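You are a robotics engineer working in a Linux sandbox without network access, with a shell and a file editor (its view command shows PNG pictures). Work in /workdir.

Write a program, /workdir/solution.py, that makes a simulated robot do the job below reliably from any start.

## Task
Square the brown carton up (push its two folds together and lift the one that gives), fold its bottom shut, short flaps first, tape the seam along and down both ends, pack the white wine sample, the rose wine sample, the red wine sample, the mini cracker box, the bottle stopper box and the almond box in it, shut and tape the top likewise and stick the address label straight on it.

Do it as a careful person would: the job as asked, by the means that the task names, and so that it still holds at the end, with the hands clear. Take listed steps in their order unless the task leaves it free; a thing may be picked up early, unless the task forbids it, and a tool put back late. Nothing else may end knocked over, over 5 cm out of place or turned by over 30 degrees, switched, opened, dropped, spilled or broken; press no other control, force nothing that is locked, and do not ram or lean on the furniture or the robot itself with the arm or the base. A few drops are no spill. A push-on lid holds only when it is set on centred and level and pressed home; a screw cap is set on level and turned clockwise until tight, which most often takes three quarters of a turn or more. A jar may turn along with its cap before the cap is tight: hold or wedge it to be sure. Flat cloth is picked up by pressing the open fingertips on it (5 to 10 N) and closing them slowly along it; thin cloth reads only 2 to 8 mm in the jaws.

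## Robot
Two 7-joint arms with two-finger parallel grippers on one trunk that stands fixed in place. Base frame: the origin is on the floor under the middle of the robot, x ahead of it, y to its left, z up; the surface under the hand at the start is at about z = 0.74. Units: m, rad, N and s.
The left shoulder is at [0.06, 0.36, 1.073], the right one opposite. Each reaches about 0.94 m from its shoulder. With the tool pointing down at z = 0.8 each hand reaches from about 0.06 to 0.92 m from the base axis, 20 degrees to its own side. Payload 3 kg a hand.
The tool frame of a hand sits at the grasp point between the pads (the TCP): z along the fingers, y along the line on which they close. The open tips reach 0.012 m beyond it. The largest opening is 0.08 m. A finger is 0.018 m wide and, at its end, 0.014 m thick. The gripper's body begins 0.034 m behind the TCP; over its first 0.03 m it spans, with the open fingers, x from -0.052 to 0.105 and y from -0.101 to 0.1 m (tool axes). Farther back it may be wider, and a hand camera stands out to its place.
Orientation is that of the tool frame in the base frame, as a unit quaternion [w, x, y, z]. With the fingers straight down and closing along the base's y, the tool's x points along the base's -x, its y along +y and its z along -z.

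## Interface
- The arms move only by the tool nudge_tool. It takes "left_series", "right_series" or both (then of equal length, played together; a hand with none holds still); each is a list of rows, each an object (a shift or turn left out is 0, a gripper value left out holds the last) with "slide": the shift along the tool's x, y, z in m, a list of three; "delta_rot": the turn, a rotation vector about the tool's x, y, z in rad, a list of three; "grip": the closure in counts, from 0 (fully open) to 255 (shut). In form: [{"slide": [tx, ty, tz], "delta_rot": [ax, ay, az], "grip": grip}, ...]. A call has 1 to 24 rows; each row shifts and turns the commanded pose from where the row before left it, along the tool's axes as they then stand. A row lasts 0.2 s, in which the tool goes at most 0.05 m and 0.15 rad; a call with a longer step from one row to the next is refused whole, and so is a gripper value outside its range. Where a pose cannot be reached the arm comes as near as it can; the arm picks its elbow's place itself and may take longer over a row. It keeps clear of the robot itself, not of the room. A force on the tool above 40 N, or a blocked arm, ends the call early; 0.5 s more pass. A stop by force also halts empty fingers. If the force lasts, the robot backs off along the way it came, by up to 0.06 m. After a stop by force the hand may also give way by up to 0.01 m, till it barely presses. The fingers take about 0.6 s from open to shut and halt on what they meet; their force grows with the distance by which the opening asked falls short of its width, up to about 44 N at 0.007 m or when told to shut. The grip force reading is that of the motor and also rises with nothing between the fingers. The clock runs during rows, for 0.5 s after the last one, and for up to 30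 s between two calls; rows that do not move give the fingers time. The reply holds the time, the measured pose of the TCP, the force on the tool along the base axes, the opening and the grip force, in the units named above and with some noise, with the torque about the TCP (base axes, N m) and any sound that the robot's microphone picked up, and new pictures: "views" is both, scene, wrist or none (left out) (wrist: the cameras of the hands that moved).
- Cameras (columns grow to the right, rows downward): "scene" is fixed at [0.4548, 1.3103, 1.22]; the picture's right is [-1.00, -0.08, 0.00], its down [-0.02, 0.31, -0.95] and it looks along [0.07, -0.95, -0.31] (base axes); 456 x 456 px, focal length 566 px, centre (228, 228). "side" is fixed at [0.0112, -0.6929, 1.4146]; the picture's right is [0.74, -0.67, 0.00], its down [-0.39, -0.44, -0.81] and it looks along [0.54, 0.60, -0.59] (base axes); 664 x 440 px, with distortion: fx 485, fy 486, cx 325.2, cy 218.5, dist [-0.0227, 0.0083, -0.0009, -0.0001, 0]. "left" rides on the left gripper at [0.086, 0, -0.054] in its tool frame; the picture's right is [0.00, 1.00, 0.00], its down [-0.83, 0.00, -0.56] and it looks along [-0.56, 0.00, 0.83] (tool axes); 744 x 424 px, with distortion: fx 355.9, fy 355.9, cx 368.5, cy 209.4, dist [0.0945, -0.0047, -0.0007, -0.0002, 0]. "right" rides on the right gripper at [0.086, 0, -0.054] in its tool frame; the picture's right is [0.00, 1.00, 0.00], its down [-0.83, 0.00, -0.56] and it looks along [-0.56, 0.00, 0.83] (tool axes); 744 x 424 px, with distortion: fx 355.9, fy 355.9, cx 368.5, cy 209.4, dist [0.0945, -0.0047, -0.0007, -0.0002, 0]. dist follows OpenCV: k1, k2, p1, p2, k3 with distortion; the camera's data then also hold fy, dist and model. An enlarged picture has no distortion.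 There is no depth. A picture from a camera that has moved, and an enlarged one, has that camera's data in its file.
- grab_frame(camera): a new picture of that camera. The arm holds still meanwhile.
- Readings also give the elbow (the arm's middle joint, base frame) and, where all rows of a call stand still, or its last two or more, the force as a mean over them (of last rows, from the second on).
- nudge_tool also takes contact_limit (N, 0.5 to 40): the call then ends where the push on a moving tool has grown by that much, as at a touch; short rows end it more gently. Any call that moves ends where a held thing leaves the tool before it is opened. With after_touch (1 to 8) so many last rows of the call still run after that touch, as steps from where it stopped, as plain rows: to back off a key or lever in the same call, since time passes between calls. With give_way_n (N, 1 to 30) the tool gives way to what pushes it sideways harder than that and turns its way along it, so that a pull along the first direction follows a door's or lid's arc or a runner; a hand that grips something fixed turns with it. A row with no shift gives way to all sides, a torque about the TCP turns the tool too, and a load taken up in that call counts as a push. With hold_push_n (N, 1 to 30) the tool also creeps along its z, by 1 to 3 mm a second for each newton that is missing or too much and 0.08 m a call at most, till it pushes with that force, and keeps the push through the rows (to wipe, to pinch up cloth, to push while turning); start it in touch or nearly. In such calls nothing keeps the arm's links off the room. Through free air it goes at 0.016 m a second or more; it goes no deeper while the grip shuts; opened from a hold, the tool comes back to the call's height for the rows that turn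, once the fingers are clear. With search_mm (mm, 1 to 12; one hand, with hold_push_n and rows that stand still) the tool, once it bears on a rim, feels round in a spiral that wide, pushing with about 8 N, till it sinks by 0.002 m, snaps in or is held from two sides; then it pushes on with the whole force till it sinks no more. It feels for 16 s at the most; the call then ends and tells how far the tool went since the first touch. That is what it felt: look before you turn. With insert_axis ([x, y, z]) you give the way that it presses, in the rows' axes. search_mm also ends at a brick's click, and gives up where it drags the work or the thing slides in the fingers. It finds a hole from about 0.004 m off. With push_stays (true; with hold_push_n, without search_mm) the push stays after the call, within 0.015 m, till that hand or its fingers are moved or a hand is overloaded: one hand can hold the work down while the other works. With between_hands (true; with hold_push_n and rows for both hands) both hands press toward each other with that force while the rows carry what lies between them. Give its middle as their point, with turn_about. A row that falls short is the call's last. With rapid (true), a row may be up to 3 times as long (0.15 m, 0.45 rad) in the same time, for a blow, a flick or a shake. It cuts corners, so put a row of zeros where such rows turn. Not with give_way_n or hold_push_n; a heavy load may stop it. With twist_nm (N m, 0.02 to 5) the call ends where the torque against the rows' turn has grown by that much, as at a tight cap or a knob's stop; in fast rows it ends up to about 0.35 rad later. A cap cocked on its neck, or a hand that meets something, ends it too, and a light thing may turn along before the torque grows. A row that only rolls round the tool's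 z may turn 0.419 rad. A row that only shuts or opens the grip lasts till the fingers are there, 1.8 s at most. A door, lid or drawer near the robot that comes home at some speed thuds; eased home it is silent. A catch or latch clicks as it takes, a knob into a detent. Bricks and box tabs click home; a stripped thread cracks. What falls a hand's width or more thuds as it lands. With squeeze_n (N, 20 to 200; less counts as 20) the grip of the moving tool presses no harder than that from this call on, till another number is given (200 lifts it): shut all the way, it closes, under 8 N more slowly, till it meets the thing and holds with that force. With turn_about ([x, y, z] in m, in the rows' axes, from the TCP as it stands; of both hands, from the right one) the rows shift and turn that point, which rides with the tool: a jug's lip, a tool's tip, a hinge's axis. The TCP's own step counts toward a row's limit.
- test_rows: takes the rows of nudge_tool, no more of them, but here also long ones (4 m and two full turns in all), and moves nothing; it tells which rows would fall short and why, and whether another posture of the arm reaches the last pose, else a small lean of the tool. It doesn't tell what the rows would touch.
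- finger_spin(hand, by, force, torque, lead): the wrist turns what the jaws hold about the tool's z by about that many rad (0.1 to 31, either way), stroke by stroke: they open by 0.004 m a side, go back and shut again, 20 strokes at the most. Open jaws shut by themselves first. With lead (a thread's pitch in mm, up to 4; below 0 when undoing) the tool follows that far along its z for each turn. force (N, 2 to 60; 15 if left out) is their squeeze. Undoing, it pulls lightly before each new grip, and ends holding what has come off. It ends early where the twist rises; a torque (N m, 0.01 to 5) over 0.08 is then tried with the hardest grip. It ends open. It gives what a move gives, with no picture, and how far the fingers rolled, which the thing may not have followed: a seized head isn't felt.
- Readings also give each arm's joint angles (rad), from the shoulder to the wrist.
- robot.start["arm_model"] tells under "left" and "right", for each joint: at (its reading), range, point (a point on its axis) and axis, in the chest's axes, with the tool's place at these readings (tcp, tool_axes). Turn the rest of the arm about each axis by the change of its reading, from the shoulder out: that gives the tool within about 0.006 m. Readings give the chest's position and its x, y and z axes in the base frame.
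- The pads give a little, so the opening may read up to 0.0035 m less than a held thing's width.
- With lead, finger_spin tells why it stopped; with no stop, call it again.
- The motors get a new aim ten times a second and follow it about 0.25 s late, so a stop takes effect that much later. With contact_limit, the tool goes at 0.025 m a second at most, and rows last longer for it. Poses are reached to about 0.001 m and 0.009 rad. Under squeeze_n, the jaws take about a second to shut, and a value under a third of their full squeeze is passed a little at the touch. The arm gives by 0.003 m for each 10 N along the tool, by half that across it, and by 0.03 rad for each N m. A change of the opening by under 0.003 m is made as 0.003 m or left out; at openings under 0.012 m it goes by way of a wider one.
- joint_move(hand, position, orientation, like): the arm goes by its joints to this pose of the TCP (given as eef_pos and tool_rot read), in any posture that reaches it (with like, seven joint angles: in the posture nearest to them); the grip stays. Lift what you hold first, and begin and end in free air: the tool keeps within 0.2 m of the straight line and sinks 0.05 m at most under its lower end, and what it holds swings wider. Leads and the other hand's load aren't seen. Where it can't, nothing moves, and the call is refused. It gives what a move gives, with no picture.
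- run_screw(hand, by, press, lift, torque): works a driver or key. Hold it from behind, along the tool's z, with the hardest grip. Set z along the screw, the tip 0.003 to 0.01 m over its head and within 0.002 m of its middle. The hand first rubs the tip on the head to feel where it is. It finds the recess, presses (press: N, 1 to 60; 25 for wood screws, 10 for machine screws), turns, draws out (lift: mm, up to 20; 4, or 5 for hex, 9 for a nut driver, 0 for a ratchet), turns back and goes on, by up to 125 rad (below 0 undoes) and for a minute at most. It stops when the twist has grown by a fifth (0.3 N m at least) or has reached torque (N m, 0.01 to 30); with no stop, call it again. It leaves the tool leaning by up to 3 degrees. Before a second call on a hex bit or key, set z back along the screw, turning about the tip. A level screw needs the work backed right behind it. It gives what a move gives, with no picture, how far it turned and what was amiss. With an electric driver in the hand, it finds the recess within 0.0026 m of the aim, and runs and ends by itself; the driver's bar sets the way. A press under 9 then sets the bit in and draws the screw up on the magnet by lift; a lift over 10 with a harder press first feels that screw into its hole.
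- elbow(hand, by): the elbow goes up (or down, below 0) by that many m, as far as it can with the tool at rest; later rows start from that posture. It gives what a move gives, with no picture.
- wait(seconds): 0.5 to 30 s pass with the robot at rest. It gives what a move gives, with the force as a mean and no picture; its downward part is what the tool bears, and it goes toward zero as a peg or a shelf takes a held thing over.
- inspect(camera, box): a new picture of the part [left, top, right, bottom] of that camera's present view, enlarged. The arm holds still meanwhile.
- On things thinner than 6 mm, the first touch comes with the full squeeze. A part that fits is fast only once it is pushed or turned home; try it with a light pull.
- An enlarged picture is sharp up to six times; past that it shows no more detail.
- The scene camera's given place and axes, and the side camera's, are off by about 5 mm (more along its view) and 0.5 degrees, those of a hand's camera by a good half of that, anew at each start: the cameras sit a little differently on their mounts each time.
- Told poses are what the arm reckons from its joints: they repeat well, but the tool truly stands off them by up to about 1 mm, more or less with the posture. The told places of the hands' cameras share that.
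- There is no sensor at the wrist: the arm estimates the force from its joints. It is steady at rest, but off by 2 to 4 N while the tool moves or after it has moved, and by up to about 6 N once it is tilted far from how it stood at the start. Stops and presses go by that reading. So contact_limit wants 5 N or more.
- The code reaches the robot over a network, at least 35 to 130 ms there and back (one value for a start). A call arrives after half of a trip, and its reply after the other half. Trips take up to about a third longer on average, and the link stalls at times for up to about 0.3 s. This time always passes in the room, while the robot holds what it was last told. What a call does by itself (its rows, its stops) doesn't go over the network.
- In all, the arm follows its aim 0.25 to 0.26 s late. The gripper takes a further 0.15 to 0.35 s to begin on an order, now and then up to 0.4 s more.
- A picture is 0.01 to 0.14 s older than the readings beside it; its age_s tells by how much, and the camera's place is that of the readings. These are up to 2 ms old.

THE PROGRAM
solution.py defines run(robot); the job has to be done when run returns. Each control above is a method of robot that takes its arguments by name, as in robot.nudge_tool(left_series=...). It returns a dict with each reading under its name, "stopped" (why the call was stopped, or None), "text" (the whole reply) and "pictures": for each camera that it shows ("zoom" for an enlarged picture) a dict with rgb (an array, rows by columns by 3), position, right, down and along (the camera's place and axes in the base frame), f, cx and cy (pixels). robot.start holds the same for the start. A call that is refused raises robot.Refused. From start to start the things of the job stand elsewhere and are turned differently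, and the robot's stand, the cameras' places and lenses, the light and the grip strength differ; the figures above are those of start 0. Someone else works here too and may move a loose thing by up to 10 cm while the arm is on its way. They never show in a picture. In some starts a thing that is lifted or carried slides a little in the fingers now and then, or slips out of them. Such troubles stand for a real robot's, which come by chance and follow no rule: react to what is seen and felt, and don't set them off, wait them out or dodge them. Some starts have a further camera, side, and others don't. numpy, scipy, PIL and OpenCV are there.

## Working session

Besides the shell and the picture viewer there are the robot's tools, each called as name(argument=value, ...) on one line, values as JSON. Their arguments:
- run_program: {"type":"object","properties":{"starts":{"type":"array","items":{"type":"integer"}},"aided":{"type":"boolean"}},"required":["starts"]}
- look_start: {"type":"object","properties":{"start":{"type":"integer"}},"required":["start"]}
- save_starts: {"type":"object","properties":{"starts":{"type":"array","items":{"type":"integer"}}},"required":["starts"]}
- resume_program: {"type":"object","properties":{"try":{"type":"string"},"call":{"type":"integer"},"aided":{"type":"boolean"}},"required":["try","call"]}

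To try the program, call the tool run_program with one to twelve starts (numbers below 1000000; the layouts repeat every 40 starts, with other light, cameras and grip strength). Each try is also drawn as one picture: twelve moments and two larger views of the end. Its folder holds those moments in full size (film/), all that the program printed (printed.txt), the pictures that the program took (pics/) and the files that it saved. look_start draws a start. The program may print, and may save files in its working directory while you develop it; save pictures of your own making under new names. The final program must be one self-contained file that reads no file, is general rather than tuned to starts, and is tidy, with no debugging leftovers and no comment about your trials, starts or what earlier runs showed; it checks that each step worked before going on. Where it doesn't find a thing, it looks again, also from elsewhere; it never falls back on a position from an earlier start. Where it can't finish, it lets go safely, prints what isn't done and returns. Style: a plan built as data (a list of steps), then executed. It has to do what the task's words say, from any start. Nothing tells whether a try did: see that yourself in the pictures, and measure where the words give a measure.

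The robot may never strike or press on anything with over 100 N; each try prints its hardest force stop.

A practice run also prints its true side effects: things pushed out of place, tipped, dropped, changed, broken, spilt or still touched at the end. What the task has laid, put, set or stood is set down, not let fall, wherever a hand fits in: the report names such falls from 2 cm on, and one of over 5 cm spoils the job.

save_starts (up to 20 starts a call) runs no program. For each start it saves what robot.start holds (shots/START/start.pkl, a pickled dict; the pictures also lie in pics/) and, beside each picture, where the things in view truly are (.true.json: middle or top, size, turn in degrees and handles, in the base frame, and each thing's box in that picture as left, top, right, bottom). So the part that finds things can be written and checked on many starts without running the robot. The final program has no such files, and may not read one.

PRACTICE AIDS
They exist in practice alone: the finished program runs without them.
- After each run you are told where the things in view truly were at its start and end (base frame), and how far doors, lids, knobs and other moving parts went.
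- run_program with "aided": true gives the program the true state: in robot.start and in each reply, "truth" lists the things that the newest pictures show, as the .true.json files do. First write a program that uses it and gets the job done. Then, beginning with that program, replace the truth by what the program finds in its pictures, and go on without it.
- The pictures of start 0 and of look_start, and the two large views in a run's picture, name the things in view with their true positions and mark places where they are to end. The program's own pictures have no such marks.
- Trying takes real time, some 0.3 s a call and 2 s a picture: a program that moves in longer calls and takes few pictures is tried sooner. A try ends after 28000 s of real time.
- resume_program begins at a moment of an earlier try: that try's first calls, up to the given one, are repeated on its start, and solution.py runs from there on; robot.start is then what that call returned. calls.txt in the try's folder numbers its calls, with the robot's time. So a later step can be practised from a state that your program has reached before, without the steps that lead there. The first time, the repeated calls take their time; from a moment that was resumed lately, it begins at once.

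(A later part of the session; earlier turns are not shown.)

```bash
cd /workdir; cat src/f_eyes.py src/g_carry.py
```

```text
# ---------------------------------------------------------------- finding things

# Two rounds of places (x, y, z, yaw, tilt) from which the left hand looks; the right hand mirrors them.
VANTAGES = ([(0.56, 0.2, 1.15, 25, 8), (0.66, 0.42, 1.14, -35, 12), (0.5, 0.58, 1.13, 45, 12), (0.6, 0.33, 1.17, 85, 12)],
            [(0.5, 0.25, 1.22, 0, 15), (0.62, 0.5, 1.1, -60, 5), (0.52, 0.52, 1.2, 20, 20), (0.58, 0.25, 1.12, 60, 20)])


def guess_at(place):
    def faces(values):
        return Place(vec(*values[:2], TABLE), values[2]).outer(place.shape.faces)

    return Guess(place.shape.paint, faces, vec(*place.middle[:2], place.yaw), vec(0.03, 0.03, 10))


def unmoved(view, last, place):
    """Whether a thing was found about where and as it last lay, and the newest view alone bears that out."""
    guess = guess_at(place)
    fit([view], [guess], (0.004,))
    log('.   unmoved %.2f' % guess.match, guess.seen, '%.3f' % math.dist(last.middle, place.middle))  # dev
    return place.shape is last.shape and math.dist(last.middle, place.middle) < 0.015 and guess.match > 0.4


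def tube_faces(values):
    """The lying carton, from the middle and bearing of its upper wall and the angle at which its short walls stand."""
    x, y, yaw, angle = values
    back, top = -0.17 * cos(angle), 0.17 * sin(angle) + 0.004
    ring = np.array([(-0.122, 0, top), (0.122, 0, top), (back + 0.122, 0, 0), (back - 0.122, 0, 0)])
    rims = [corners + 0.136 * side * ACROSS for corners, side in ((ring, 1), (ring, -1), (np.roll(ring, 1, 0), -1), (np.roll(ring, 1, 0), 1))]
    return Place(vec(x, y, TABLE), yaw).outer(np.stack(rims, 1))


def box_faces(hinges, values):
    """The standing box, from its middle, bearing and skew and the folds of its far, left, near and right flaps."""
    x, y, yaw, skew, *folds = values
    along, across = heading(yaw) * (LENGTH / 2 + 0.002), heading(yaw + 90 + skew) * (WIDTH / 2 + 0.002)
    foot = vec(x, y, TABLE) + [along - across, along + across, across - along, -along - across]
    faces = [foot]
    for a, b, fold, lower in zip(foot, np.roll(foot, -1, 0), folds, (0.004, 0, 0.004, 0)):
        hinge = (hinges - TABLE - lower) * UP
        tip = hinge + FLAP * (UP * cos(fold) + heading(bearing(b - a) + 90) * sin(fold))
        faces += [[a, b, b + hinge, a + hinge], [a + hinge, b + hinge, b + tip, a + tip]]
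    return np.array(faces)


def far_hand(box):
    """The hand that has the shorter way to the box's far end."""
    return LEFT if box.at(0.2)[1] > -0.01 else RIGHT


def watch_pose(hand, box):
    """A hand beside and above the box, its camera looking at it."""
    outward = SIDE[hand] * box.across
    return at_height(box.middle + 0.27 * outward, 1.12), leaning(outward, 15, outward)


def slit_darkness(views, blank):
    """How much darker than the card the two slits are that a flat carton shows beside its middle."""
    lines = blank.outer(np.array([[(x, y, 0.012) for y in (-0.12, -0.1, -0.08, -0.06, 0.06, 0.08, 0.1, 0.12)]
                                  for x in np.arange(-0.045, -0.025, 0.001)]))
    seen = [view.colours(lines) for view in views]
    return sum(np.ptp(colours[..., 0], axis=0) @ (clear.min(0) == 1) for colours, clear in seen)


class Eyes:
    """The hands' cameras, and the places where they last saw each thing."""

    def __init__(self, rig):
        self.rig = rig
        self.cameras = {hand: Camera() for hand in HANDS}
        self.vantages = list(VANTAGES)
        self.places = {}

    def view(self, hand):
        rig, other = self.rig, OTHER[hand]
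        reply = rig.robot.grab_frame(camera=hand)
        view = View(self.cameras[hand], reply["pictures"][hand])
        arm = rig.arms[other].balls(rig.joints(other)[None])[0, :7]
        keep(self, hand, reply)  # dev
        view.hide(np.vstack([carried(finger_balls(rig.width(hand)), rig.pose(hand)),
                             hand_balls(rig.width(other), rig.pose(other)), np.insert(arm, 3, 0.07, 1)]))
        return view

    def survey(self):
        """Views of the whole table from both hands, from other places than the last time."""
        rig, views = self.rig, []
        self.vantages.reverse()
        rig.rest(*HANDS)
        rig.grip({LEFT: OPEN, RIGHT: OPEN})
        for x, y, z, yaw, tilt in self.vantages[0]:
            ways = {hand: heading(SIDE[hand] * yaw) for hand in HANDS}
            rig.follow({hand: [(vec(x, SIDE[hand] * y, z), leaning(way, tilt, -way))] for hand, way in ways.items()})
            views += map(self.view, HANDS)
        rig.follow({hand: [REST[hand]] for hand in HANDS})
        return views

    def views_round(self, point):
        """Views of a point of the table from four sides."""
        rig, hand, views = self.rig, min(HANDS, key=lambda hand: stretch(hand, point)), []

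        def pose(side):
            way = heading(bearing(point - SHOULDER[hand]) - side * SIDE[hand])
            out = at_height(point - 0.1 * way - SHOULDER[hand], 0)
            p = SHOULDER[hand] + unit(out) * np.clip(np.linalg.norm(out), 0.38, 0.66)
            return at_height(p, 1.13), leaning(way, 12, -way)

        poses = list(map(pose, (-85, 0, 90, 175)))
        rig.rest(OTHER[hand])
        rig.rise(hand, FREE)
        rig.grip({hand: OPEN})
        rig.swing(hand, *poses)
        for stop in poses:
            rig.move(hand, stop)
            views.append(self.view(hand))
        return views

    def others(self, *names):
        """The places of the things on the table, but for the named ones."""
        return [place for name, place in self.places.items() if name not in ("table", *names)]

    def find(self, views, name, shapes, near=None, apart_from=None):
        """The place of a thing that has one of the shapes, or None; near is a point within 0.15 m of it."""
        others, place, best = apart_from or self.others(name), None, 0.0
        for view in views:
            view.screens = [other for other in others if other.middle[2] > TABLE]
        for shape in shapes:
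            if best > 1.35 or (place and shape is TUMBLED_GUN):
                break
            cell = max(0.004, shape.size.max() / 80)
            chart = Chart(views, shape.paint, TABLE + shape.faces[..., 2].mean() * (name != "leaflet"), cell)
            if "table" in self.places:
                chart.painted *= covered(chart.points, self.places["table"], 0.005)
            if near is not None:
                chart.painted *= np.linalg.norm((chart.points - near)[..., :2], axis=2) < 0.15 + shape.size.max() / 2
            for other in others:
                if other.middle[2] == TABLE:
                    chart.painted *= ~covered(chart.points, other, 0.015 if other.shape.size[2] > 0.05 else 0.004)
            score, middle, yaw = chart.search(shape.faces, shape.yaws)
            guess = guess_at(Place(middle, yaw, shape))
            fit(views, [guess], (3 * cell, 1.5 * cell, cell))
            log('.   find', name, '%.2f %.2f' % (score, guess.match), guess.seen, guess.values)  # dev
            if score > 0.15 and guess.match > shape.match and score + guess.match > max(best, 0.5):
                best, place = score + guess.match + 0.03, Place(vec(*guess.values[:2], TABLE), guess.values[2], shape)
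        if name == "carton" and place:
            return max(place, Place(place.middle, place.yaw - 180, place.shape), key=lambda p: slit_darkness(views, p))
        return place

    def learn(self, views):
        """Finds all things, and from them the table's tones and the cameras' true places. Tells what is missing."""
        middle = block_balls((0.45, -0.55, TABLE), (0.9, 0.55, TABLE), 0.015)[None, :, :3]
        for camera in self.cameras.values():
            seen = np.vstack([colours[clear == 1] for colours, clear in
                              (view.colours(middle) for view in views if view.camera is camera)])
            camera.table += np.median(seen[np.abs(seen - np.median(seen, 0))[:, 1:].max(1) < 0.08], 0)
        self.places = {}
        for name, shapes in SHAPES.items():
            if place := self.find(views, name, shapes[:1]):
                self.places[name] = place
        guesses = list(map(guess_at, self.places.values()))
        fit(views, guesses, (0.008, 0.004, 0.003), self.cameras.values())
        for place, guess in zip(self.places.values(), guesses):
            place.middle, place.yaw = vec(*guess.values[:2], TABLE), wrap(guess.values[2])
        return [name for name in SHAPES if name not in self.places]

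    def locate(self, name, *views):
        """Finds a thing anew: in some views, or else from all round its last place, or else anywhere on the table."""
        shapes, last = SHAPES[name], self.places.get(name)
        place = views and self.find(views, name, shapes, last.middle)
        if last and not (place and (name not in MOVABLE or unmoved(views[-1], last, place))):
            views = self.views_round(last.middle)
            place = self.find(views, name, shapes)
        for apart_from in (None, self.others("carton", *MOVABLE)):
            if not place:
                views = [*views, *self.survey()]
                place = self.find(views, name, shapes, apart_from=apart_from)
        if not place:
            raise Unseen(f"the {name} is not to be seen")
        self.places[name] = place
        compare(name, place)  # dev
        return place

    def come_to_watch(self, box, *hands):
        for hand in hands:
            if sum(apart(self.rig.aim[hand], watch_pose(hand, box))) > 0.15:
                self.rig.swing(hand, watch_pose(hand, box))

    def watch(self, box, *hands):
        self.come_to_watch(box, *hands)
        return list(map(self.view, hands))

    def carton(self, views, faces, starts, spread):
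        """The best fit of the opened carton from some sets of values, looking farther afield while it is poor."""
        shifts = sorted(grid(*[np.linspace(-0.1, 0.1, 7)] * 2), key=np.linalg.norm)
        best = Guess(CARD, faces, None, None)
        for shift in shifts:
            for values in starts:
                guess = Guess(CARD, faces, np.append(values[:2] + shift, values[2:]), spread)
                fit(views, [guess], (0.02, 0.012, 0.006, 0.004))
                best = max(best, guess, key=lambda one: one.match * (one.seen > 30))
            if best.match > 0.75:
                break
        log('    carton', best.values, best.seen, '%.2f' % best.match, shift)  # dev
        if best.match < 0.5:
            raise Trouble("the carton is not as it should be")
        return best.values

    def tube(self, blank):
        """The lying carton's upper wall, and the angle of its short walls."""
        starts = [vec(*blank.at(foot + 0.17 * cos(angle))[:2], blank.yaw, angle)
                  for foot, angle in ((0.005, 80), (-0.01, 55), (-0.05, 25), (-0.085, 4))]
        x, y, yaw, angle = self.carton(self.watch(Place(blank.middle, 0), *HANDS), tube_faces, starts, vec(0.05, 0.05, 15, 20))
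        compare('tube', Place(vec(x, y, angle), yaw))  # dev
        return Place(vec(x, y, TABLE + 0.002 + 0.17 * sin(angle)), yaw), angle

    def box(self, hands, *folds):
        """Finds the standing box anew, from guesses at its flaps' folds (far, left, near, right). Tells the folds."""
        box = self.places["carton"]
        hinges = box.middle[2]
        values = self.carton(self.watch(box, *hands), lambda values: box_faces(hinges, values),
                             [vec(*box.middle[:2], box.yaw, 0, *fold) for fold in folds],
                             vec(0.05, 0.05, 15, 0.2 if hinges == UPRIGHT else 3, 5, 5, 5, 5))
        self.places["carton"] = box_at(values, values[2], hinges)
        compare('box', self.places["carton"])  # dev
        return values[4:]

    def upright_flaps(self):
        """The hands at whose sides a long flap stands up."""
        box = self.places["carton"]
        views = self.watch(box, *HANDS)
        guess = Guess(CARD, lambda folds: box_faces(box.middle[2], [*box.middle[:2], box.yaw, 0, *folds]),
                      vec(75, 0, 75, 0), np.full(4, 3))
        fit(views, [guess])
        shown = [np.concatenate([view.shows(guess.faces(guess.values), index, DIM_CARD) for view in views]) for index in (4, 8)]
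        log('    NOTE flaps', *('%.1f' % points.mean() for points in shown))  # dev
        return {hand for hand, points in zip(HANDS, shown) if points.mean() > 0.45}

    def in_box(self, view, name):
        """Whether a view from above shows an item's paint inside the open box."""
        shape = SHAPES[name][0]
        points = self.places["carton"].outer(grid(np.arange(-0.11, 0.11, 0.004), np.arange(-0.075, 0.075, 0.004), -0.06))
        colours, clear = view.colours(points[None])
        share = (likeness(colours, shape.paint) * clear).sum() * 0.004 ** 2 / shape.size[:2].prod()
        log('    inbox', name, '%.2f' % share)  # dev
        return share > 0.15

    def handle(self):
        """Where the gun's handle ends in the right hand (along the tool's x), and how it is tipped between the pads."""
        (p, rotation), view = self.rig.pose(RIGHT), self.view(RIGHT)
        handle = (block_faces(*HANDLE) - GRIP) @ IN_HAND

        def faces(values):
            return (handle @ (turn(UP, values[4]) @ turn(ACROSS, values[3])).T + values[:3]) @ rotation.T + p

        view.clear[:] = 1
        line = np.arange(-0.003, -0.03, -0.00025)
        colours, clear = view.colours(grid(line, np.linspace(-0.005, 0.005, 11), 0.001).reshape(11, -1, 3) @ rotation.T + p)
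        _, red, yellow = colours.mean(0).T
        end = line[np.argmax(np.cumsum(((yellow < 0.53 * red) & (clear.min(0) == 1)) - 0.5))]
        guess = Guess(RED, faces, np.zeros(5), vec(0.02, 0.003, 0.001, 10, 2))
        fit([view], [guess], (0.005, 0.002, 0.001))
        log('    handle %.1f' % (end * 1000), np.round(guess.values * [1000, 1000, 1000, 1, 1], 1), '%.2f' % guess.match, true_seat(p, rotation))  # dev
        return vec(end, guess.values[3])

    def tape(self):
        """Whether tape lies all along the seam and down both ends."""
        box, far = self.places["carton"], far_hand(self.places["carton"])
        across = (-0.055, -0.047, 0.047, 0.055, -0.01, -0.007, 0.007, 0.01)

        def contrast(view, along, up):
            """How much the hue on both sides of the seam differs from that of the card farther out."""
            hues = view.colours(box.outer(grid(along, across, up)).reshape(len(across), -1, 3))[0][..., 1:]
            return np.linalg.norm([hues[4:6].mean(0), hues[6:].mean(0)] - np.median(hues[:4], 0), axis=2).min(0)

        tops, ends = [], []
        for hand, end in ((far, 1), (OTHER[far], -1)):
            outward = unit(end * box.along + 0.4 * SIDE[hand] * box.across)
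            self.rig.swing(hand, (box.at(0.14 * end, 0.09 * SIDE[hand], 0.1), leaning(outward, 10, outward)))
            view = self.view(hand)
            self.rig.swing(hand, watch_pose(hand, box))
            tops.append(contrast(view, np.linspace(-0.11, 0.11, 23), 0.003))
            ends.append(contrast(view, end * CORNER, np.linspace(-0.012, -0.024, 4)))
            log('    tape', end, np.round(tops[-1][::2] * 100).astype(int), np.round(100 * contrast(view, end * CORNER, 0.003 - np.arange(0.01, 0.08, 0.005))).astype(int))  # dev
        return np.concatenate([np.max(tops, 0), *ends]).min() > 0.07

    def stuck_label(self):
        """The label's place on top of the box, or None."""
        box, label = self.places["carton"], SHAPES["label"][0]
        shape = replace(label, faces=label.faces * (1, 1, 0) + (UPRIGHT + 0.003 - TABLE) * UP)
        place = self.find(self.watch(box, *HANDS), "label", [shape], box.middle, self.others("label", "carton"))
        return place if place and covered(place.middle, box, 0) else None


# ---------------------------------------------------------------- taking things and setting them down

@dataclass(frozen=True)
class Hold:
    """How a hand takes a thing across its width: at which end the camera is, how far off its grip, how tilted."""
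    hand: str
    end: int
    offset: float
    pitch: float = 0
    roll: float = 0
    margin: float = 0.011

    def pose(self, place):
        rotation = turn(place.across, self.pitch) @ turn(place.along, self.roll) @ aimed(-UP, self.end * place.along)
        deeper = 0.01 * max(abs(sin(self.pitch)), abs(sin(self.roll)))
        return place.outer(place.shape.grip - (self.end * self.offset, 0, deeper)), rotation

    @property
    def level(self):
        """The hold as it is once the pads have rolled the thing square to themselves."""
        return replace(self, roll=0)

    def opening(self, place):
        return place.shape.width + 2 * self.margin

    def way(self, place):
        """Four poses that lead from free air down to the thing."""
        pose = self.pose(place)
        return [*rising(self.hand, pose, FREE)[::-1], moved(pose, 0.05 * UP), pose]

    def twist(self, pose):
        """How far the wrist is wound from the middle of its range."""
        return wrap(bearing(pose[1][:, 0]) - bearing(pose[0] - SHOULDER[self.hand]) - 135 * SIDE[self.hand])

    def onward(self, place, goal):
        """The poses that take the thing on to a goal, if there is one, turning the way round that the wrist can."""
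        def wound(pose):
            return bearing(pose[0] - SHOULDER[self.hand]) + self.twist(pose)

        if goal is None:
            return []
        first = moved(self.pose(place), 0.045 * UP)
        if goal[1][2, 2] > -0.3:
            ahead = turn(UP, np.clip(wrap(place.yaw), -25, 25) - place.yaw) @ first[1]
            return self.onward(place, (first[0], ahead)) + [goal]
        yaw = wound(goal) - wound(first)
        unwound = goal[0], turn(UP, -yaw) @ goal[1]
        return [(p, turn(UP, share * yaw) @ rotation) for share in np.linspace(0, 1, 4)
                for p, rotation in [between(first, unwound, share)]]

    def suits(self, rig, place, others, goal=None):
        balls = hand_balls(self.opening(place), *self.way(place))
        return (abs(self.twist(self.pose(place))) < 150 and (balls[:, 2] - balls[:, 3]).min() > TABLE + 0.003
                and room(balls, [place]) > 0 and room(balls, others) > (0.001 if place.shape in SHAPES[GUN] else 0.003)
                and rig.comfort(self.hand, self.way(place) + self.onward(place, goal)) > 0.1)


GUN_HOLD = Hold(RIGHT, -1, 0, margin=0.014)
PACKING_HOLDS = [Hold(LEFT, end, offset, margin=margin) for margin in (0.011, 0.007) for offset in (0.005, 0.018)
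                 for end in (-1, 1)]
MOVING_HOLDS = sorted((Hold(hand, end, offset, pitch, roll, margin) for hand in HANDS for end in (-1, 1)
                       for offset in (0, 0.018, -0.018) for pitch in (0, 15, -15, 30, -30, 45, -45)
                       for roll in (0, 15, -15, 27, -27) for margin in (0.011, 0.007)),
                      key=lambda hold: abs(hold.pitch) + 2 * abs(hold.roll) + 600 * abs(hold.offset) - 5000 * hold.margin
                      + 200 * (hold.hand == RIGHT))
GUN_HOLDS = [GUN_HOLD, *sorted((hold for hold in MOVING_HOLDS if not hold.offset), key=lambda hold: hold.hand == LEFT)]


def first_hold(job, name, holds, goal=None):
    place, others = job.eyes.places[name], job.eyes.others(name)
    return next((hold for hold in holds if hold.suits(job.rig, place, others, goal)), None)


def approach(job, hold, place, goal):
    """Brings an open hand over a thing, in a posture from which it can carry the thing to a goal."""
    rig, way = job.rig, hold.way(place)
    if np.linalg.norm(rig.aim[OTHER[hold.hand]][0] - way[0][0]) < 0.4:
        rig.rest(OTHER[hold.hand])
    rig.rise(hold.hand, FREE)
    rig.grip({hold.hand: hold.opening(place)})
    rig.swing(hold.hand, *way, *hold.onward(place, goal))
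    rig.move(hold.hand, way[1])


def grip_lightly(rig, hand, width):
    """Closes the jaws in short strokes, each ending a little narrower, till they just bear on a frail thing."""
    rig.grip({hand: width + 0.006}, squeeze=200)
    for gap in (0.0015, 0, -0.0006, -0.0009):
        rig.grip({hand: width + gap + 0.004})
        rig.grip({hand: width + gap})
        if rig.reading[hand + "_gripper_force"] > 1.4:
            return


def take(job, name, holds, goal):
    """Grips a thing with the first of some holds that suits, and tells which; None if it turns out that none does."""
    rig, eyes, shape = job.rig, job.eyes, job.eyes.places[name].shape
    for _ in range(5):
        seen, hold = eyes.places[name], first_hold(job, name, holds, goal)
        if not hold or (name == GUN and seen.shape is not shape):
            return None
        hand = hold.hand
        log('   ', name, *vars(hold).values())  # dev
        approach(job, hold, seen, goal)
        view = eyes.view(hand)
        rig.move(hand, hold.way(seen)[2])
        place = eyes.locate(name, view, eyes.view(hand))
        place.yaw = seen.yaw + wrap(place.yaw - seen.yaw, place.shape.yaws.stop)
        if place.shape is not seen.shape or np.linalg.norm(place.middle - seen.middle) > 0.01 or abs(place.yaw - seen.yaw) > 10:
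            continue
        if rig.aim[hand][0][2] > FREE:
            approach(job, hold, place, goal)
        *_, near, grasp = hold.way(place)
        rig.move(hand, near, moved(grasp, 0.03 * UP), pace=0.01)
        if rig.move(hand, grasp, pace=0.004, touch=8):
            continue
        if name == FRAIL:
            grip_lightly(rig, hand, place.shape.width)
        else:
            rig.grip({hand: 0}, squeeze=200 if shape is FLAT_GUN else 20)
        if name == FRAIL: log('    frail', rig.width(hand), rig.reading[hand + "_gripper_force"])  # dev
        if rig.holds(hand) and abs(rig.width(hand) - place.shape.width) < 0.008:
            job.held = name, hold
            return hold
        rig.grip({hand: hold.opening(place)})
    raise Trouble(f"the {name} was not caught")


def low_way(job, poses):
    """A way for the hand that holds something, lifted just clear of all things, so that its load cannot fall far."""
    name, hold = job.held
    place, others = job.eyes.places[name], job.eyes.others(name)
    p, rotation = hold.pose(place)
    load = np.vstack([HAND_BALLS, finger_balls(place.shape.width), carried(place_balls(place), (-p @ rotation, rotation.T))])
    way, lifts = poses[:1] + in_steps(poses, 0.02, 0.12), []
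    for pose in way:
        balls = carried(load, pose)
        least = max(0, TABLE + 0.045 - (balls[:, 2] - balls[:, 3]).min())
        lifts.append(next(lift for lift in least + np.arange(0, 1, 0.01) if room(balls + (0, 0, lift, 0), others) > 0.012))
    steps = np.abs(np.arange(len(way)) - np.arange(len(way))[:, None])
    return [moved(pose, lift * UP) for pose, lift in zip(way, (lifts - 0.05 * np.maximum(0, steps - 1)).max(1))]


def carry(job, *poses):
    """Takes what a hand holds through some poses, or over them where things are in the way."""
    hand = job.held[1].hand
    job.rig.move(hand, *low_way(job, [job.rig.aim[hand], *poses]), gently=True, pace=0.028)


def put_at(job, place):
    """Carries what a hand holds to a place, lowers it till it is felt to stand, and looks how it has come to lie."""
    rig, name, hold = job.rig, job.held[0], job.held[1].level
    *above, _, pose = hold.way(place)
    carry(job, *hold.onward(place, rig.aim[hold.hand])[::-1])
    rig.move(hold.hand, moved(pose, 0.02 * UP), gently=True)
    rig.move(hold.hand, moved(pose, -0.003 * UP * (name != FRAIL)), pace=0.002, touch=6)
    rig.grip({hold.hand: hold.opening(place)})
    job.eyes.places[name], job.held = place, None
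    rig.move(hold.hand, *above[::-1])
    job.eyes.locate(name, job.eyes.view(hold.hand))


def dragging_ways(job, name):
    """Ways for a hand's fingertips down onto a thing and on toward free room, the freest first, each with its hand."""
    place, others = job.eyes.places[name], job.eyes.others(name)
    top, haven = place.outer(place.shape.top + TIP * UP), vec(0.56, -0.36 if name == GUN else 0.45, TABLE)
    directions = [heading(place.yaw + angle) for angle in range(0, 360, 45)]
    hands = sorted(HANDS, key=lambda hand: SIDE[hand] * (job.box.middle - top)[1])

    def shifted(shift):
        return replace(place, middle=place.middle + shift)

    def freedom(way):
        gaps = [room(place_balls(shifted(reach * way)) + (0, 0, 0, 0.06), others) for reach in (0.02, 0.05, 0.1)]
        return sum(gaps) - 0.2 * math.dist(top + 0.1 * way, haven) + 0.06 * place.shape.underside * way @ place.across

    for way in sorted(directions[2::4] if place.shape.underside else directions, key=freedom, reverse=True)[:3]:
        for hand, lean, toward, camera in product(hands, (0, 20, 35), directions, directions):
            first = top, leaning(toward, lean, camera)
            poses = [*rising(hand, first, FREE)[::-1], moved(first, 0.09 * UP), first, moved(first, 0.1 * way)]
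            balls = hand_balls(0, *in_steps(poses, 0.04, 1))
            if (covered(poses[-1][0], job.eyes.places["table"], -0.05) and room(balls, others) > -0.008
                    and room(carried(HAND_BALLS, first), [place]) > 0 and job.rig.comfort(hand, poses) > 0.1):
                yield hand, poses


def drag_thing(job, name):
    """Draws a thing that no hand can take toward free room. Tells whether there was a way to try that."""
    rig = job.rig
    for hand, poses in dragging_ways(job, name):
        _, over, near, first, last = poses
        log('    drag', name, hand, first[0], last[0], first[1][:, 2])  # dev
        rig.rest(OTHER[hand])
        rig.rise(hand, FREE)
        rig.grip({hand: 0})
        rig.swing(hand, *poses)
        rig.move(hand, over, near, pace=0.02)
        if rig.move(hand, (at_height(first[0], TABLE + 0.022), first[1]), pace=0.002, touch=6):
            rig.shift(hand, last[0] - first[0], pace=0.005, hold_push_n=7)
        rig.shift(hand, -0.03 * first[1][:, 2])
        job.eyes.locate(name)
        return True
    return False
```

```bash
cd /workdir; cat src/j_tape.py src/k_pack.py src/x_plan.py src/y_run.py
```

```text
# ---------------------------------------------------------------- taping
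# The right hand holds the gun upright from the side and draws it from the far end toward the robot.

WALL, DOWN = CORNER + ROLLER_RADIUS, 0.046
NOSE = IN_HAND @ (ROLLER - GRIP)
LEAVING = (-WALL - 0.025, -DOWN, 38), (-WALL - 0.035, -0.035, 35, 0.15)
GUN_BALLS = np.array([(*IN_HAND @ (vec(x, y, 0.029) - GRIP), radius) for x, y, radius in
                      ((0.036, 0.009, 0.058), (0.125, -0.036, 0.036), (-0.14, -0.018, 0.02))])


def roller_pose(box, along, up, lean, aside=0.0):
    """The hand's pose with the roller's middle at a place of the box, the handle leaning toward the robot."""
    rotation = aimed(box.across, UP * cos(lean) - box.along * sin(lean))
    return box.at(along, -aside, up) - rotation @ NOSE, rotation


def ready_pose(box):
    """The gun upright beside the box, its roller low over the table."""
    return roller_pose(box, 0, TABLE + 0.08 - box.middle[2], 20, 0.16)


def coming_way(box):
    """The gun's way, low over the table, from beside the box to behind its far end."""
    low = min(-0.035, TABLE + 0.1 - box.middle[2])
    return [ready_pose(box), *(roller_pose(box, WALL + 0.025, low, 0, aside) for aside in (0.15, 0.015))]


def taping_stage(box):
    stops = (WALL, -DOWN, -5), (WALL, 0.002, -5), (0.03, 0.01, 8), (-CORNER, 0.01, 48), (-WALL, -DOWN, 55), *LEAVING
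    way = coming_way(box) + [roller_pose(box, *stop) for stop in stops]
    return Stage([(RIGHT, 0.022, way + way[:1])], [carried(GUN_BALLS, *way[1:])])


def gun_fits(job, gun, gap):
    """Whether the gun has room to lie at a place. Its handle may overhang the table."""
    body = gun.outer(grid((-0.04, 0.15), (-0.06, 0.06), 0))
    return covered(body, job.eyes.places["table"], -gap).all() and room(place_balls(gun), job.eyes.others(GUN)) > gap


def turning_way(gun, hold, flat):
    """The way that lifts an upturned gun till it hangs, swings its nose the other way and lays it on its underside."""
    def arc(foot, toward, angle):
        return foot + 0.2 * (1 - cos(angle)) * toward + (TABLE + 0.31 - foot[2]) * sin(angle) * UP

    p, rotation = hold.pose(gun)
    last = flat.outer(gun.shape.grip * (1, -1, 1)) + 0.003 * UP, aimed(-UP, -hold.end * flat.along)
    first_top, last_top = arc(p, gun.along, 90), arc(last[0], flat.along, 90)
    spinning = [(first_top + (last_top - first_top) * i / 3, pose[1]) for i, pose in enumerate(hold.onward(gun, last))]
    return ([(arc(p, gun.along, angle), rotation) for angle in range(0, 90, 15)] + spinning
            + [(arc(last[0], flat.along, angle), turn(flat.across, -0.42 * angle) @ last[1]) for angle in range(90, -1, -10)])


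def turn_gun(job):
    """Turns an upturned gun over by the handle's end, which pivots between the pads. Tells whether there was room."""
    rig, gun, others = job.rig, job.eyes.places[GUN], job.eyes.others(GUN)
    flats = [Place(gun.at(0, 0.036), gun.yaw, FLAT_GUN), Place(gun.middle, gun.yaw + 180, FLAT_GUN)]
    for flat, hand, end in product(sorted(flats, key=lambda flat: abs(wrap(flat.yaw))), (RIGHT, LEFT), (1, -1)):
        hold = Hold(hand, end, 0)
        way = turning_way(gun, hold, flat)
        if (gun_fits(job, flat, 0.005) and room(hand_balls(0.05, *way), others) > 0.005 and abs(hold.twist(way[-1])) < 150
                and hold.suits(rig, gun, others) and rig.comfort(hand, way) > 0.1):
            if take(job, GUN, [hold], way[-1]):
                rig.move(hand, *way[1:], pace=0.012, swing=0.1, pressing=True)
                job.eyes.places[GUN], job.held = flat, None
                rig.grip({hand: OPEN})
                rig.shift(hand, -0.06 * rig.aim[hand][1][:, 2], pace=0.005)
                job.eyes.locate(GUN)
            return True
    return False


def gun_suits(job, gun, *more):
    """Whether the right hand can take the gun from a place to the box, among the things on the table and some more."""
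    return GUN_HOLD.suits(job.rig, gun, [*job.eyes.others(GUN), *more], ready_pose(job.spot))


def put_gun_away(job, coming):
    """Sees to it that the gun lies flat where it is easy to take, and out of the way of a coming stage."""
    busy = busy_room(coming(job))
    for _ in range(9):
        gun = job.eyes.places[GUN]
        if gun.shape is FLAT_GUN and room(busy, [gun]) > 0.002 and gun_suits(job, gun, job.spot):
            return
        if not (gun.shape is FLAT_GUN and move_thing(job, GUN, busy) or gun.shape is UPTURNED_GUN and turn_gun(job)
                or drag_thing(job, GUN)):
            break
    raise Trouble("the tape gun cannot be got at")


def press_flaps_shut(rig, box):
    shut = box.at(-0.02, 0, TIP - 0.004), aimed(-UP, -box.along)
    rig.grip({LEFT: OPEN})
    rig.swing(LEFT, moved(shut, 0.13 * UP + 0.12 * box.across), moved(shut, 0.1 * UP), shut)
    rig.move(LEFT, moved(shut, 0.1 * UP), moved(shut, 0.05 * UP))
    rig.move(LEFT, shut, pace=0.005, pressing=True)


def steady_box(rig, box):
    """Takes the left hand off the seam, and has it hold the box by its left flap."""
    rotation = leaning(box.across, 40, box.across)
    steady = box.at(-0.02, 0.055, 0.003) - TIP * rotation[:, 2], rotation
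    rig.shift(LEFT, 0.04 * UP, pace=0.01)
    rig.shift(LEFT, 0.03 * UP + 0.05 * box.across - 0.03 * box.along)
    rig.move(LEFT, moved(steady, 0.04 * UP + 0.02 * box.across - 0.03 * box.along), moved(steady, 0.015 * UP))
    rig.move(LEFT, steady, pace=0.002, pressing=True)


def gun_shift(job):
    """How far the gun has slid and tipped in the hand, beyond what may be an error of the picture."""
    change = job.eyes.handle() - job.gripped
    slid, tipped = change - np.clip(change, (-0.002, -1.5), (0.002, 1.5))
    job.held = GUN, replace(GUN_HOLD, offset=-0.045 * (slid < -0.009))  # farther than this the camera cannot follow it
    return slid, tipped


def roller_lag(rig, width):
    """How far the roller is held off from its aim: the arm gives, and the handle prises the fingers wider apart."""
    now, sent = (p + rotation @ NOSE for p, rotation in (rig.pose(RIGHT), rig.aim[RIGHT]))
    return math.dist(now, sent) + 8 * max(0, rig.width(RIGHT) - width - 0.0003)


def roll_tape(job, slid, tipped):
    """Rolls the tape up the far end, along the seam and down the near end, and cuts it there."""
    rig, box, width = job.rig, replace(job.box), job.rig.width(RIGHT)

    def at(along, up, lean):
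        p, rotation = roller_pose(box, along, up, lean)
        return p - slid * rotation[:, 0], rotation @ turn(ACROSS, -tipped)

    def round_corner(stops, outward):
        """Eases off while the roller is caught, and takes the box to reach that much farther."""
        rig.move(RIGHT, *(at(*stop) for stop in stops), pace=0.004, pressing=True)
        for _ in range(5):
            log('    lag %.1f' % (1000 * roller_lag(rig, width)))  # dev
            if roller_lag(rig, width) < 0.009:
                return
            box.middle = box.middle + outward
            rig.move(RIGHT, at(*stops[-1]), pressing=True)

    rig.move(RIGHT, *(at(WALL + gap, -DOWN, -5) for gap in (0.018, 0.01, 0.004, 0, -0.004, -0.007)), pace=0.028, pressing=True)
    round_corner([(WALL - 0.0045, -0.04, -5), (WALL - 0.0045, -0.01, -5),
                  *((CORNER + 0.008 * cos(a), 0.002 + 0.01 * sin(a), min(7, a / 5)) for a in range(0, 91, 15)),
                  (0.108, 0.011, 4)], 0.0015 * UP)
    rig.move(RIGHT, at(0.095, 0.0105, 0), pace=0.004, pressing=True)
    steady_box(rig, job.box)
    slid, _ = gun_shift(job)
    rig.move(RIGHT, *(at(s, 0.01, np.interp(s, [-CORNER, 0.03, 0.095], [48, 8, 0])) for s in span(0.095, -CORNER, 0.01)),
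             pace=0.02, pressing=True)
    slid, _ = gun_shift(job)
    round_corner([*((-CORNER - 0.013 * sin(a), 0.002 + 0.009 * cos(a), 48 + a / 13) for a in span(0, 90, 15)),
                  (-WALL + 0.003, -0.006, 55)], -0.003 * box.along)
    rig.move(RIGHT, *(at(-WALL + 0.0075, up, 55) for up in (-0.004, -0.003, -DOWN)), pace=0.004, pressing=True)
    log('    NOTE wall %.0f' % (1000 * roller_lag(rig, width)))  # dev
    job.rolled = True
    for first, last in ((55, 37), (37, 31)):
        rig.move(RIGHT, *(at(-WALL + np.interp(lean, [43, 55], [0.003, 0.0075]), -DOWN, lean)
                          for lean in span(first, last, 2)), pace=0.008, pressing=True)
        if "snap" in rig.reading["text"]:
            break
    rig.move(RIGHT, at(-WALL - 0.008, -DOWN, 37), *(roller_pose(box, *stop) for stop in LEAVING),
             *low_way(job, [roller_pose(box, *LEAVING[1]), ready_pose(job.box)])[::2], pace=0.028)


def draw_tape(job):
    """Takes the gun to the box and uses it, unless it has slid in the hand. It ends upright beside the box."""
    rig, eyes, box = job.rig, job.eyes, job.box
    if not take(job, GUN, [GUN_HOLD], ready_pose(box)):
        raise Trouble("the tape gun does not lie ready")
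    end, tipped = eyes.handle()
    job.gripped = end if abs(end + 0.016) < 0.005 else -0.016, np.clip(tipped, -3, 3)
    press_flaps_shut(rig, box)
    carry(job, *GUN_HOLD.onward(eyes.places[GUN], ready_pose(box)))
    way = [rig.aim[RIGHT], *coming_way(box)[1:]]
    rig.call("elbow", hand=RIGHT, by=1.29 - rig.reading["right_elbow"][2])  # under a lower elbow the wrist flips
    rig.move(RIGHT, *way, pace=0.028)
    slid, tipped = gun_shift(job)
    if abs(slid) < 0.004 and abs(tipped) < 6:
        roll_tape(job, slid, tipped)
    else:
        print("The tape gun has slid in the hand, and is taken anew.")
        log('    SLID')  # dev
        rig.move(RIGHT, *(moved(pose, 0.02 * UP) for pose in way[::-1]), pace=0.028)
    gun_shift(job)


def is_taped(job):
    job.eyes.box(HANDS, CREASED, SHUT)
    return job.rolled and job.eyes.tape()


def tape_seam(job, coming):
    """Tapes the box's upper seam, and lays the gun clear of a coming stage."""
    if is_taped(job):
        return
    put_gun_away(job, lambda job: taping_stage(job.box))
    centre_box(job)
    draw_tape(job)
    put_at(job, gun_parking(job, busy_room(coming(job))) or job.eyes.places[GUN])
    job.rig.shift(LEFT, 0.02 * UP + 0.01 * job.box.across, 0.12 * UP + 0.15 * job.box.across)
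    job.rig.move(LEFT, watch_pose(LEFT, job.box))
    if not is_taped(job):
        raise Trouble("the tape has a gap")
    tape_pictures(job.box)  # dev


# ---------------------------------------------------------------- shifting the box and turning it over

def wall_pose(hand, middle, across, roll, press):
    """An open hand with its fingertips on a long wall, at one side of a point in the box, rolled with the box."""
    outward = SIDE[hand] * across
    rotation = turn(across, roll) @ leaning(outward, 80, UP)
    return middle + outward * (WIDTH / 2 + 0.004 - press) - TIP * rotation[:, 2], rotation


def wall_poses(stops, press):
    return {hand: [wall_pose(hand, *stop, press) for stop in stops] for hand in HANDS}


def quarter_turns(box, spot):
    """Two quarter turns, each a list of (grip point, across, roll): onto the box's end, and on onto its bottom."""
    def stops(first, last, across, roll):
        return [(first, box.across, roll), (at_height(first, 0.99), box.across, roll),
                (at_height((first + last) / 2, 0.99), unit(box.across + across), roll + 45),
                (at_height(last, 0.99), across, roll + 90), (last, across, roll + 90)]

    level = TABLE + LENGTH / 2 + 0.062
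    return (stops(box.at(-0.06, 0, -0.04), at_height(box.at(0.055), level), box.across, -30),
            stops(at_height(box.at(0.009), level), at_height(spot.at(0.06), UPRIGHT - 0.015), spot.across, -90))


def turning_stage(box):
    first, second = quarter_turns(box, box)
    swept = carried(block_balls((-0.17, -0.09, -0.17), (0.17, 0.09, -0.15)), (box.middle, box.axes))
    return Stage([(hand, OPEN, way + wall_poses(second[-1:], -0.03)[hand])
                  for hand, way in wall_poses(first + second, 0).items()], [swept])


def come_to_walls(rig, stops):
    rig.grip({LEFT: OPEN, RIGHT: OPEN})
    for hand, way in wall_poses(stops, -0.03).items():
        rig.swing(hand, moved(way[0], (FREE - way[0][0][2]) * UP + 0.05 * SIDE[hand] * stops[0][1]), *way)


def leave_walls(rig, box):
    rig.follow({hand: [moved(rig.aim[hand], 0.04 * SIDE[hand] * box.across + 0.25 * UP)] for hand in HANDS})


def centre_box(job):
    """Slides the box back to its spot between both hands, if it has strayed."""
    rig, box, spot = job.rig, job.box, job.spot
    if np.linalg.norm((box.middle - spot.middle)[:2]) < 0.025 and abs(box.yaw - spot.yaw) < 7:
        return
    folds = job.eyes.box(HANDS, *FOLD_STATES)
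    stops = [(at_height(place.at(0.06), box.middle[2] - 0.012), place.across, 0) for place in (job.box, spot)]
    come_to_walls(rig, stops)
    rig.follow(wall_poses(stops[:1], -0.03))
    rig.follow(wall_poses(stops, 0.003), pace=0.004, swing=0.03, pressing=True)
    rig.follow(wall_poses(stops[1:], -0.03), pace=0.006)
    leave_walls(rig, spot)
    job.eyes.places["carton"] = box_at(spot.middle, spot.yaw, box.middle[2])
    job.eyes.box(HANDS, folds)


def turn_over(job):
    rig = job.rig
    if job.box.middle[2] == BOTTOM_UP:
        first, second = quarter_turns(job.box, job.spot)
        come_to_walls(rig, second if job.on_end else first + second)
        for stops in (first, second)[job.on_end:]:
            middle, across, roll = stops[-1]
            rig.follow(wall_poses(stops[:1], -0.03))
            rig.follow(wall_poses(stops[:1], 0.004), pace=0.004, pressing=True)
            rig.follow(wall_poses(stops[1:-1] + [(middle + 0.012 * UP, across, roll)], 0.004),
                       pace=0.02, swing=0.1, gently=True, pressing=True)
            rig.follow(wall_poses([(middle - 0.002 * UP, across, roll)], 0.004), pace=0.002, pressing=True)
            job.on_end = not job.on_end
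            rig.follow(wall_poses(stops[-1:], -0.03), pace=0.006)
        job.eyes.places["carton"] = box_at(job.spot.middle, job.spot.yaw, UPRIGHT)
        job.creased, job.rolled = set(), False
        leave_walls(rig, job.spot)
    job.eyes.box(HANDS, STANDING)


# ---------------------------------------------------------------- packing

def inside_pose(box, along, z):
    """The left hand in the open box, which it fills from side to side; it leans to get nearer to an end."""
    lean = np.interp(along, [-0.0255, -0.013, 0.008, 0.0245], [-10, 0, 0, 10])
    return at_height(box.at(along, -0.0255), z), leaning(-box.along, lean, box.across)


def packing_goal(box):
    return inside_pose(box, 0, 0.82)


def shove(rig, box, item):
    """Clears a gap beside an item with the backs of the fingers, unless something lies in their way."""
    beside, (near, far) = -0.016 * np.sign(item.along), item.gap
    rig.grip({LEFT: 0})
    rig.move(LEFT, inside_pose(box, beside, 0.805), pace=0.02)
    if not rig.move(LEFT, inside_pose(box, beside, 0.787), inside_pose(box, (near + far) / 2, 0.779), pace=0.003, touch=8):
        rig.grip({LEFT: far - near - 0.028})
        rig.grip({LEFT: far - near - 0.036})


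def put_in(job, item):
    rig, eyes = job.rig, job.eyes
    eyes.box([RIGHT], STANDING)
    box, width = job.box, rig.width(LEFT)
    carry(job, *job.held[1].onward(eyes.places[item.name], packing_goal(box)))
    rig.move(LEFT, inside_pose(box, 0, 0.88), gently=True, pace=0.02)
    if not rig.move(LEFT, inside_pose(box, item.along, item.height + 0.015), pace=0.004, touch=8):
        rig.move(LEFT, inside_pose(box, item.along, item.height), pace=0.002, touch=6)
    low = rig.aim[LEFT][0][2] < item.height + 0.012
    rig.grip({LEFT: width + 0.012})
    job.held = None
    rig.shift(LEFT, 0.025 * UP, pace=0.01)
    if item.gap and low:
        shove(rig, box, item)
    rig.move(LEFT, inside_pose(box, 0, 0.88), inside_pose(box, 0, 1.04), pace=0.03)


def is_packed(job, item):
    over = inside_pose(job.box, 0, 1.04)
    if sum(apart(job.rig.aim[LEFT], over)) > 0.05:
        job.rig.swing(LEFT, over)
    return job.eyes.in_box(job.eyes.view(LEFT), item.name)


def pack(job, item):
    centre_box(job)
    try:
        for _ in range(3):
            job.eyes.come_to_watch(job.box, RIGHT)
            fallen_in = covered(job.eyes.places[item.name].middle, job.box, -0.015)
            if fallen_in or take(job, item.name, PACKING_HOLDS, packing_goal(job.box)):
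                break
            clear_items(job, busy_room(box_work(job)), [item.name])
        else:
            raise Trouble(f"the {item.name} cannot be got at")
    except Unseen as unseen:
        print(f"{unseen} on the table; looking into the box")
    if job.held:
        put_in(job, item)
    if not is_packed(job, item):
        raise Trouble(f"the {item.name} is not in the box")
    del job.eyes.places[item.name]
    packed(item)  # dev


# ---------------------------------------------------------------- the plan

class Job:
    """The robot and what is known of the work so far."""

    def __init__(self, robot):
        self.rig = Rig(robot)
        self.eyes = Eyes(self.rig)
        self.flat = self.spot = self.tube = self.gun_home = self.held = self.gripped = self.pinch = None
        self.squeezed = self.on_end = self.rolled = False
        self.creased = set()

    @property
    def box(self):
        return self.eyes.places["carton"]

    def crowding(self, balls):
        """What it costs to take up some room: little for an item in the way, more for the gun, most for what must stay."""
        weights = {"leaflet": 3, "label": 3, GUN: 0.3, "table": 0, "carton": 0}
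        return sum(weight * (gap < 0.008) * (1 + 10 * (0.008 - gap)) for name, place in self.eyes.places.items()
                   if (weight := weights.get(name, 0.015)) for gap in [room(balls, [place])])


def look_round(job):
    missing = job.eyes.learn(job.eyes.survey())
    for name, place in job.eyes.places.items(): compare(name, place, 0.003)  # dev
    for name in missing:
        job.eyes.locate(name)
    job.gun_home = job.eyes.places[GUN]


def put_back(job):
    """Sets down what a hand holds where it was taken; if the arm sticks on the way, it goes round by its joints."""
    rig, (name, hold) = job.rig, job.held
    try:
        if rig.aim[hold.hand][1][2, 0] > 0.5:
            carry(job, ready_pose(job.spot))
        put_at(job, job.eyes.places[name])
    except Trouble:
        if rig.holds(hold.hand):
            rig.rise(hold.hand, FREE)
            rig.swing(hold.hand, *hold.way(job.eyes.places[name]))
        raise


def clear_hands(job):
    """Takes the hands off the work and rests them. What they hold is put back, what they lost is looked for."""
    rig, (name, hold) = job.rig, job.held or (None, None)
    empty = [hand for hand in HANDS if not (hold and hand == hold.hand and rig.holds(hand))]
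    lost = hold and hold.hand in empty
    if lost:
        job.eyes.places[name] = replace(job.eyes.places[name], middle=at_height(rig.pose(hold.hand)[0], TABLE))
    with suppress(Trouble):
        rig.follow({hand: [moved(rig.pose(hand), -0.03 * rig.pose(hand)[1][:, 2])] for hand in empty}, pace=0.01)
    for hand in sorted(empty, key=lambda hand: -rig.pose(hand)[0][2]):
        with suppress(Trouble):
            rig.rise(hand, FREE)
        rig.swing(hand, REST[hand])
    if lost:
        with suppress(Unseen):
            job.eyes.locate(name)
        job.held = None
    elif hold:
        put_back(job)
        rig.rest(*HANDS)


@dataclass(frozen=True)
class Step:
    """A step of the plan. Each looks at the state of the work first and checks its result, so it can be tried again."""
    name: str
    action: object
    arguments: tuple = ()
    attempts: int = 4
    needed: bool = True


PLAN = [
    Step("look round", look_round),
    Step("make room", make_room, attempts=7),
    Step("square the carton up", square_up),
    Step("stand the carton bottom up", stand_up),
    Step("fold the bottom shut", fold_flaps),
    Step("tape the bottom", tape_seam, (box_work,), attempts=10),
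    Step("lay the tape gun aside", put_gun_away, (box_work,), attempts=6),
    Step("turn the box over", turn_over, attempts=2),
    *(Step(f"pack the {item.name}", pack, (item,)) for item in ITEMS),
    Step("fold the top shut", fold_flaps),
    Step("tape the top", tape_seam, (label_work,), attempts=10),
    Step("put the tape gun back", put_gun_away, (label_work,), needed=False),
    Step("stick the label on", stick_label),
    Step("press the label down", press_label, attempts=2),
    Step("take the hands clear", clear_hands),
]


def carry_out(job, step):
    """Tells whether a step worked within its attempts."""
    mishaps = Trouble, job.rig.robot.Refused
    for _ in range(step.attempts):
        try:
            if job.held:
                clear_hands(job)
            step.action(job, *step.arguments)
            return True
        except mishaps as mishap:
            print(f"{step.name}: {mishap}")
            trouble(job)  # dev
            with suppress(*mishaps):
                clear_hands(job)
    return False


def run(robot):
    job, undone = Job(robot), list(PLAN)
    for step in PLAN:
        if carry_out(job, step):
            undone.remove(step)
        elif step.needed:
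            break
    print("Not done: " + "; ".join(step.name for step in undone) if undone else "The parcel is packed, taped and labelled.")
```

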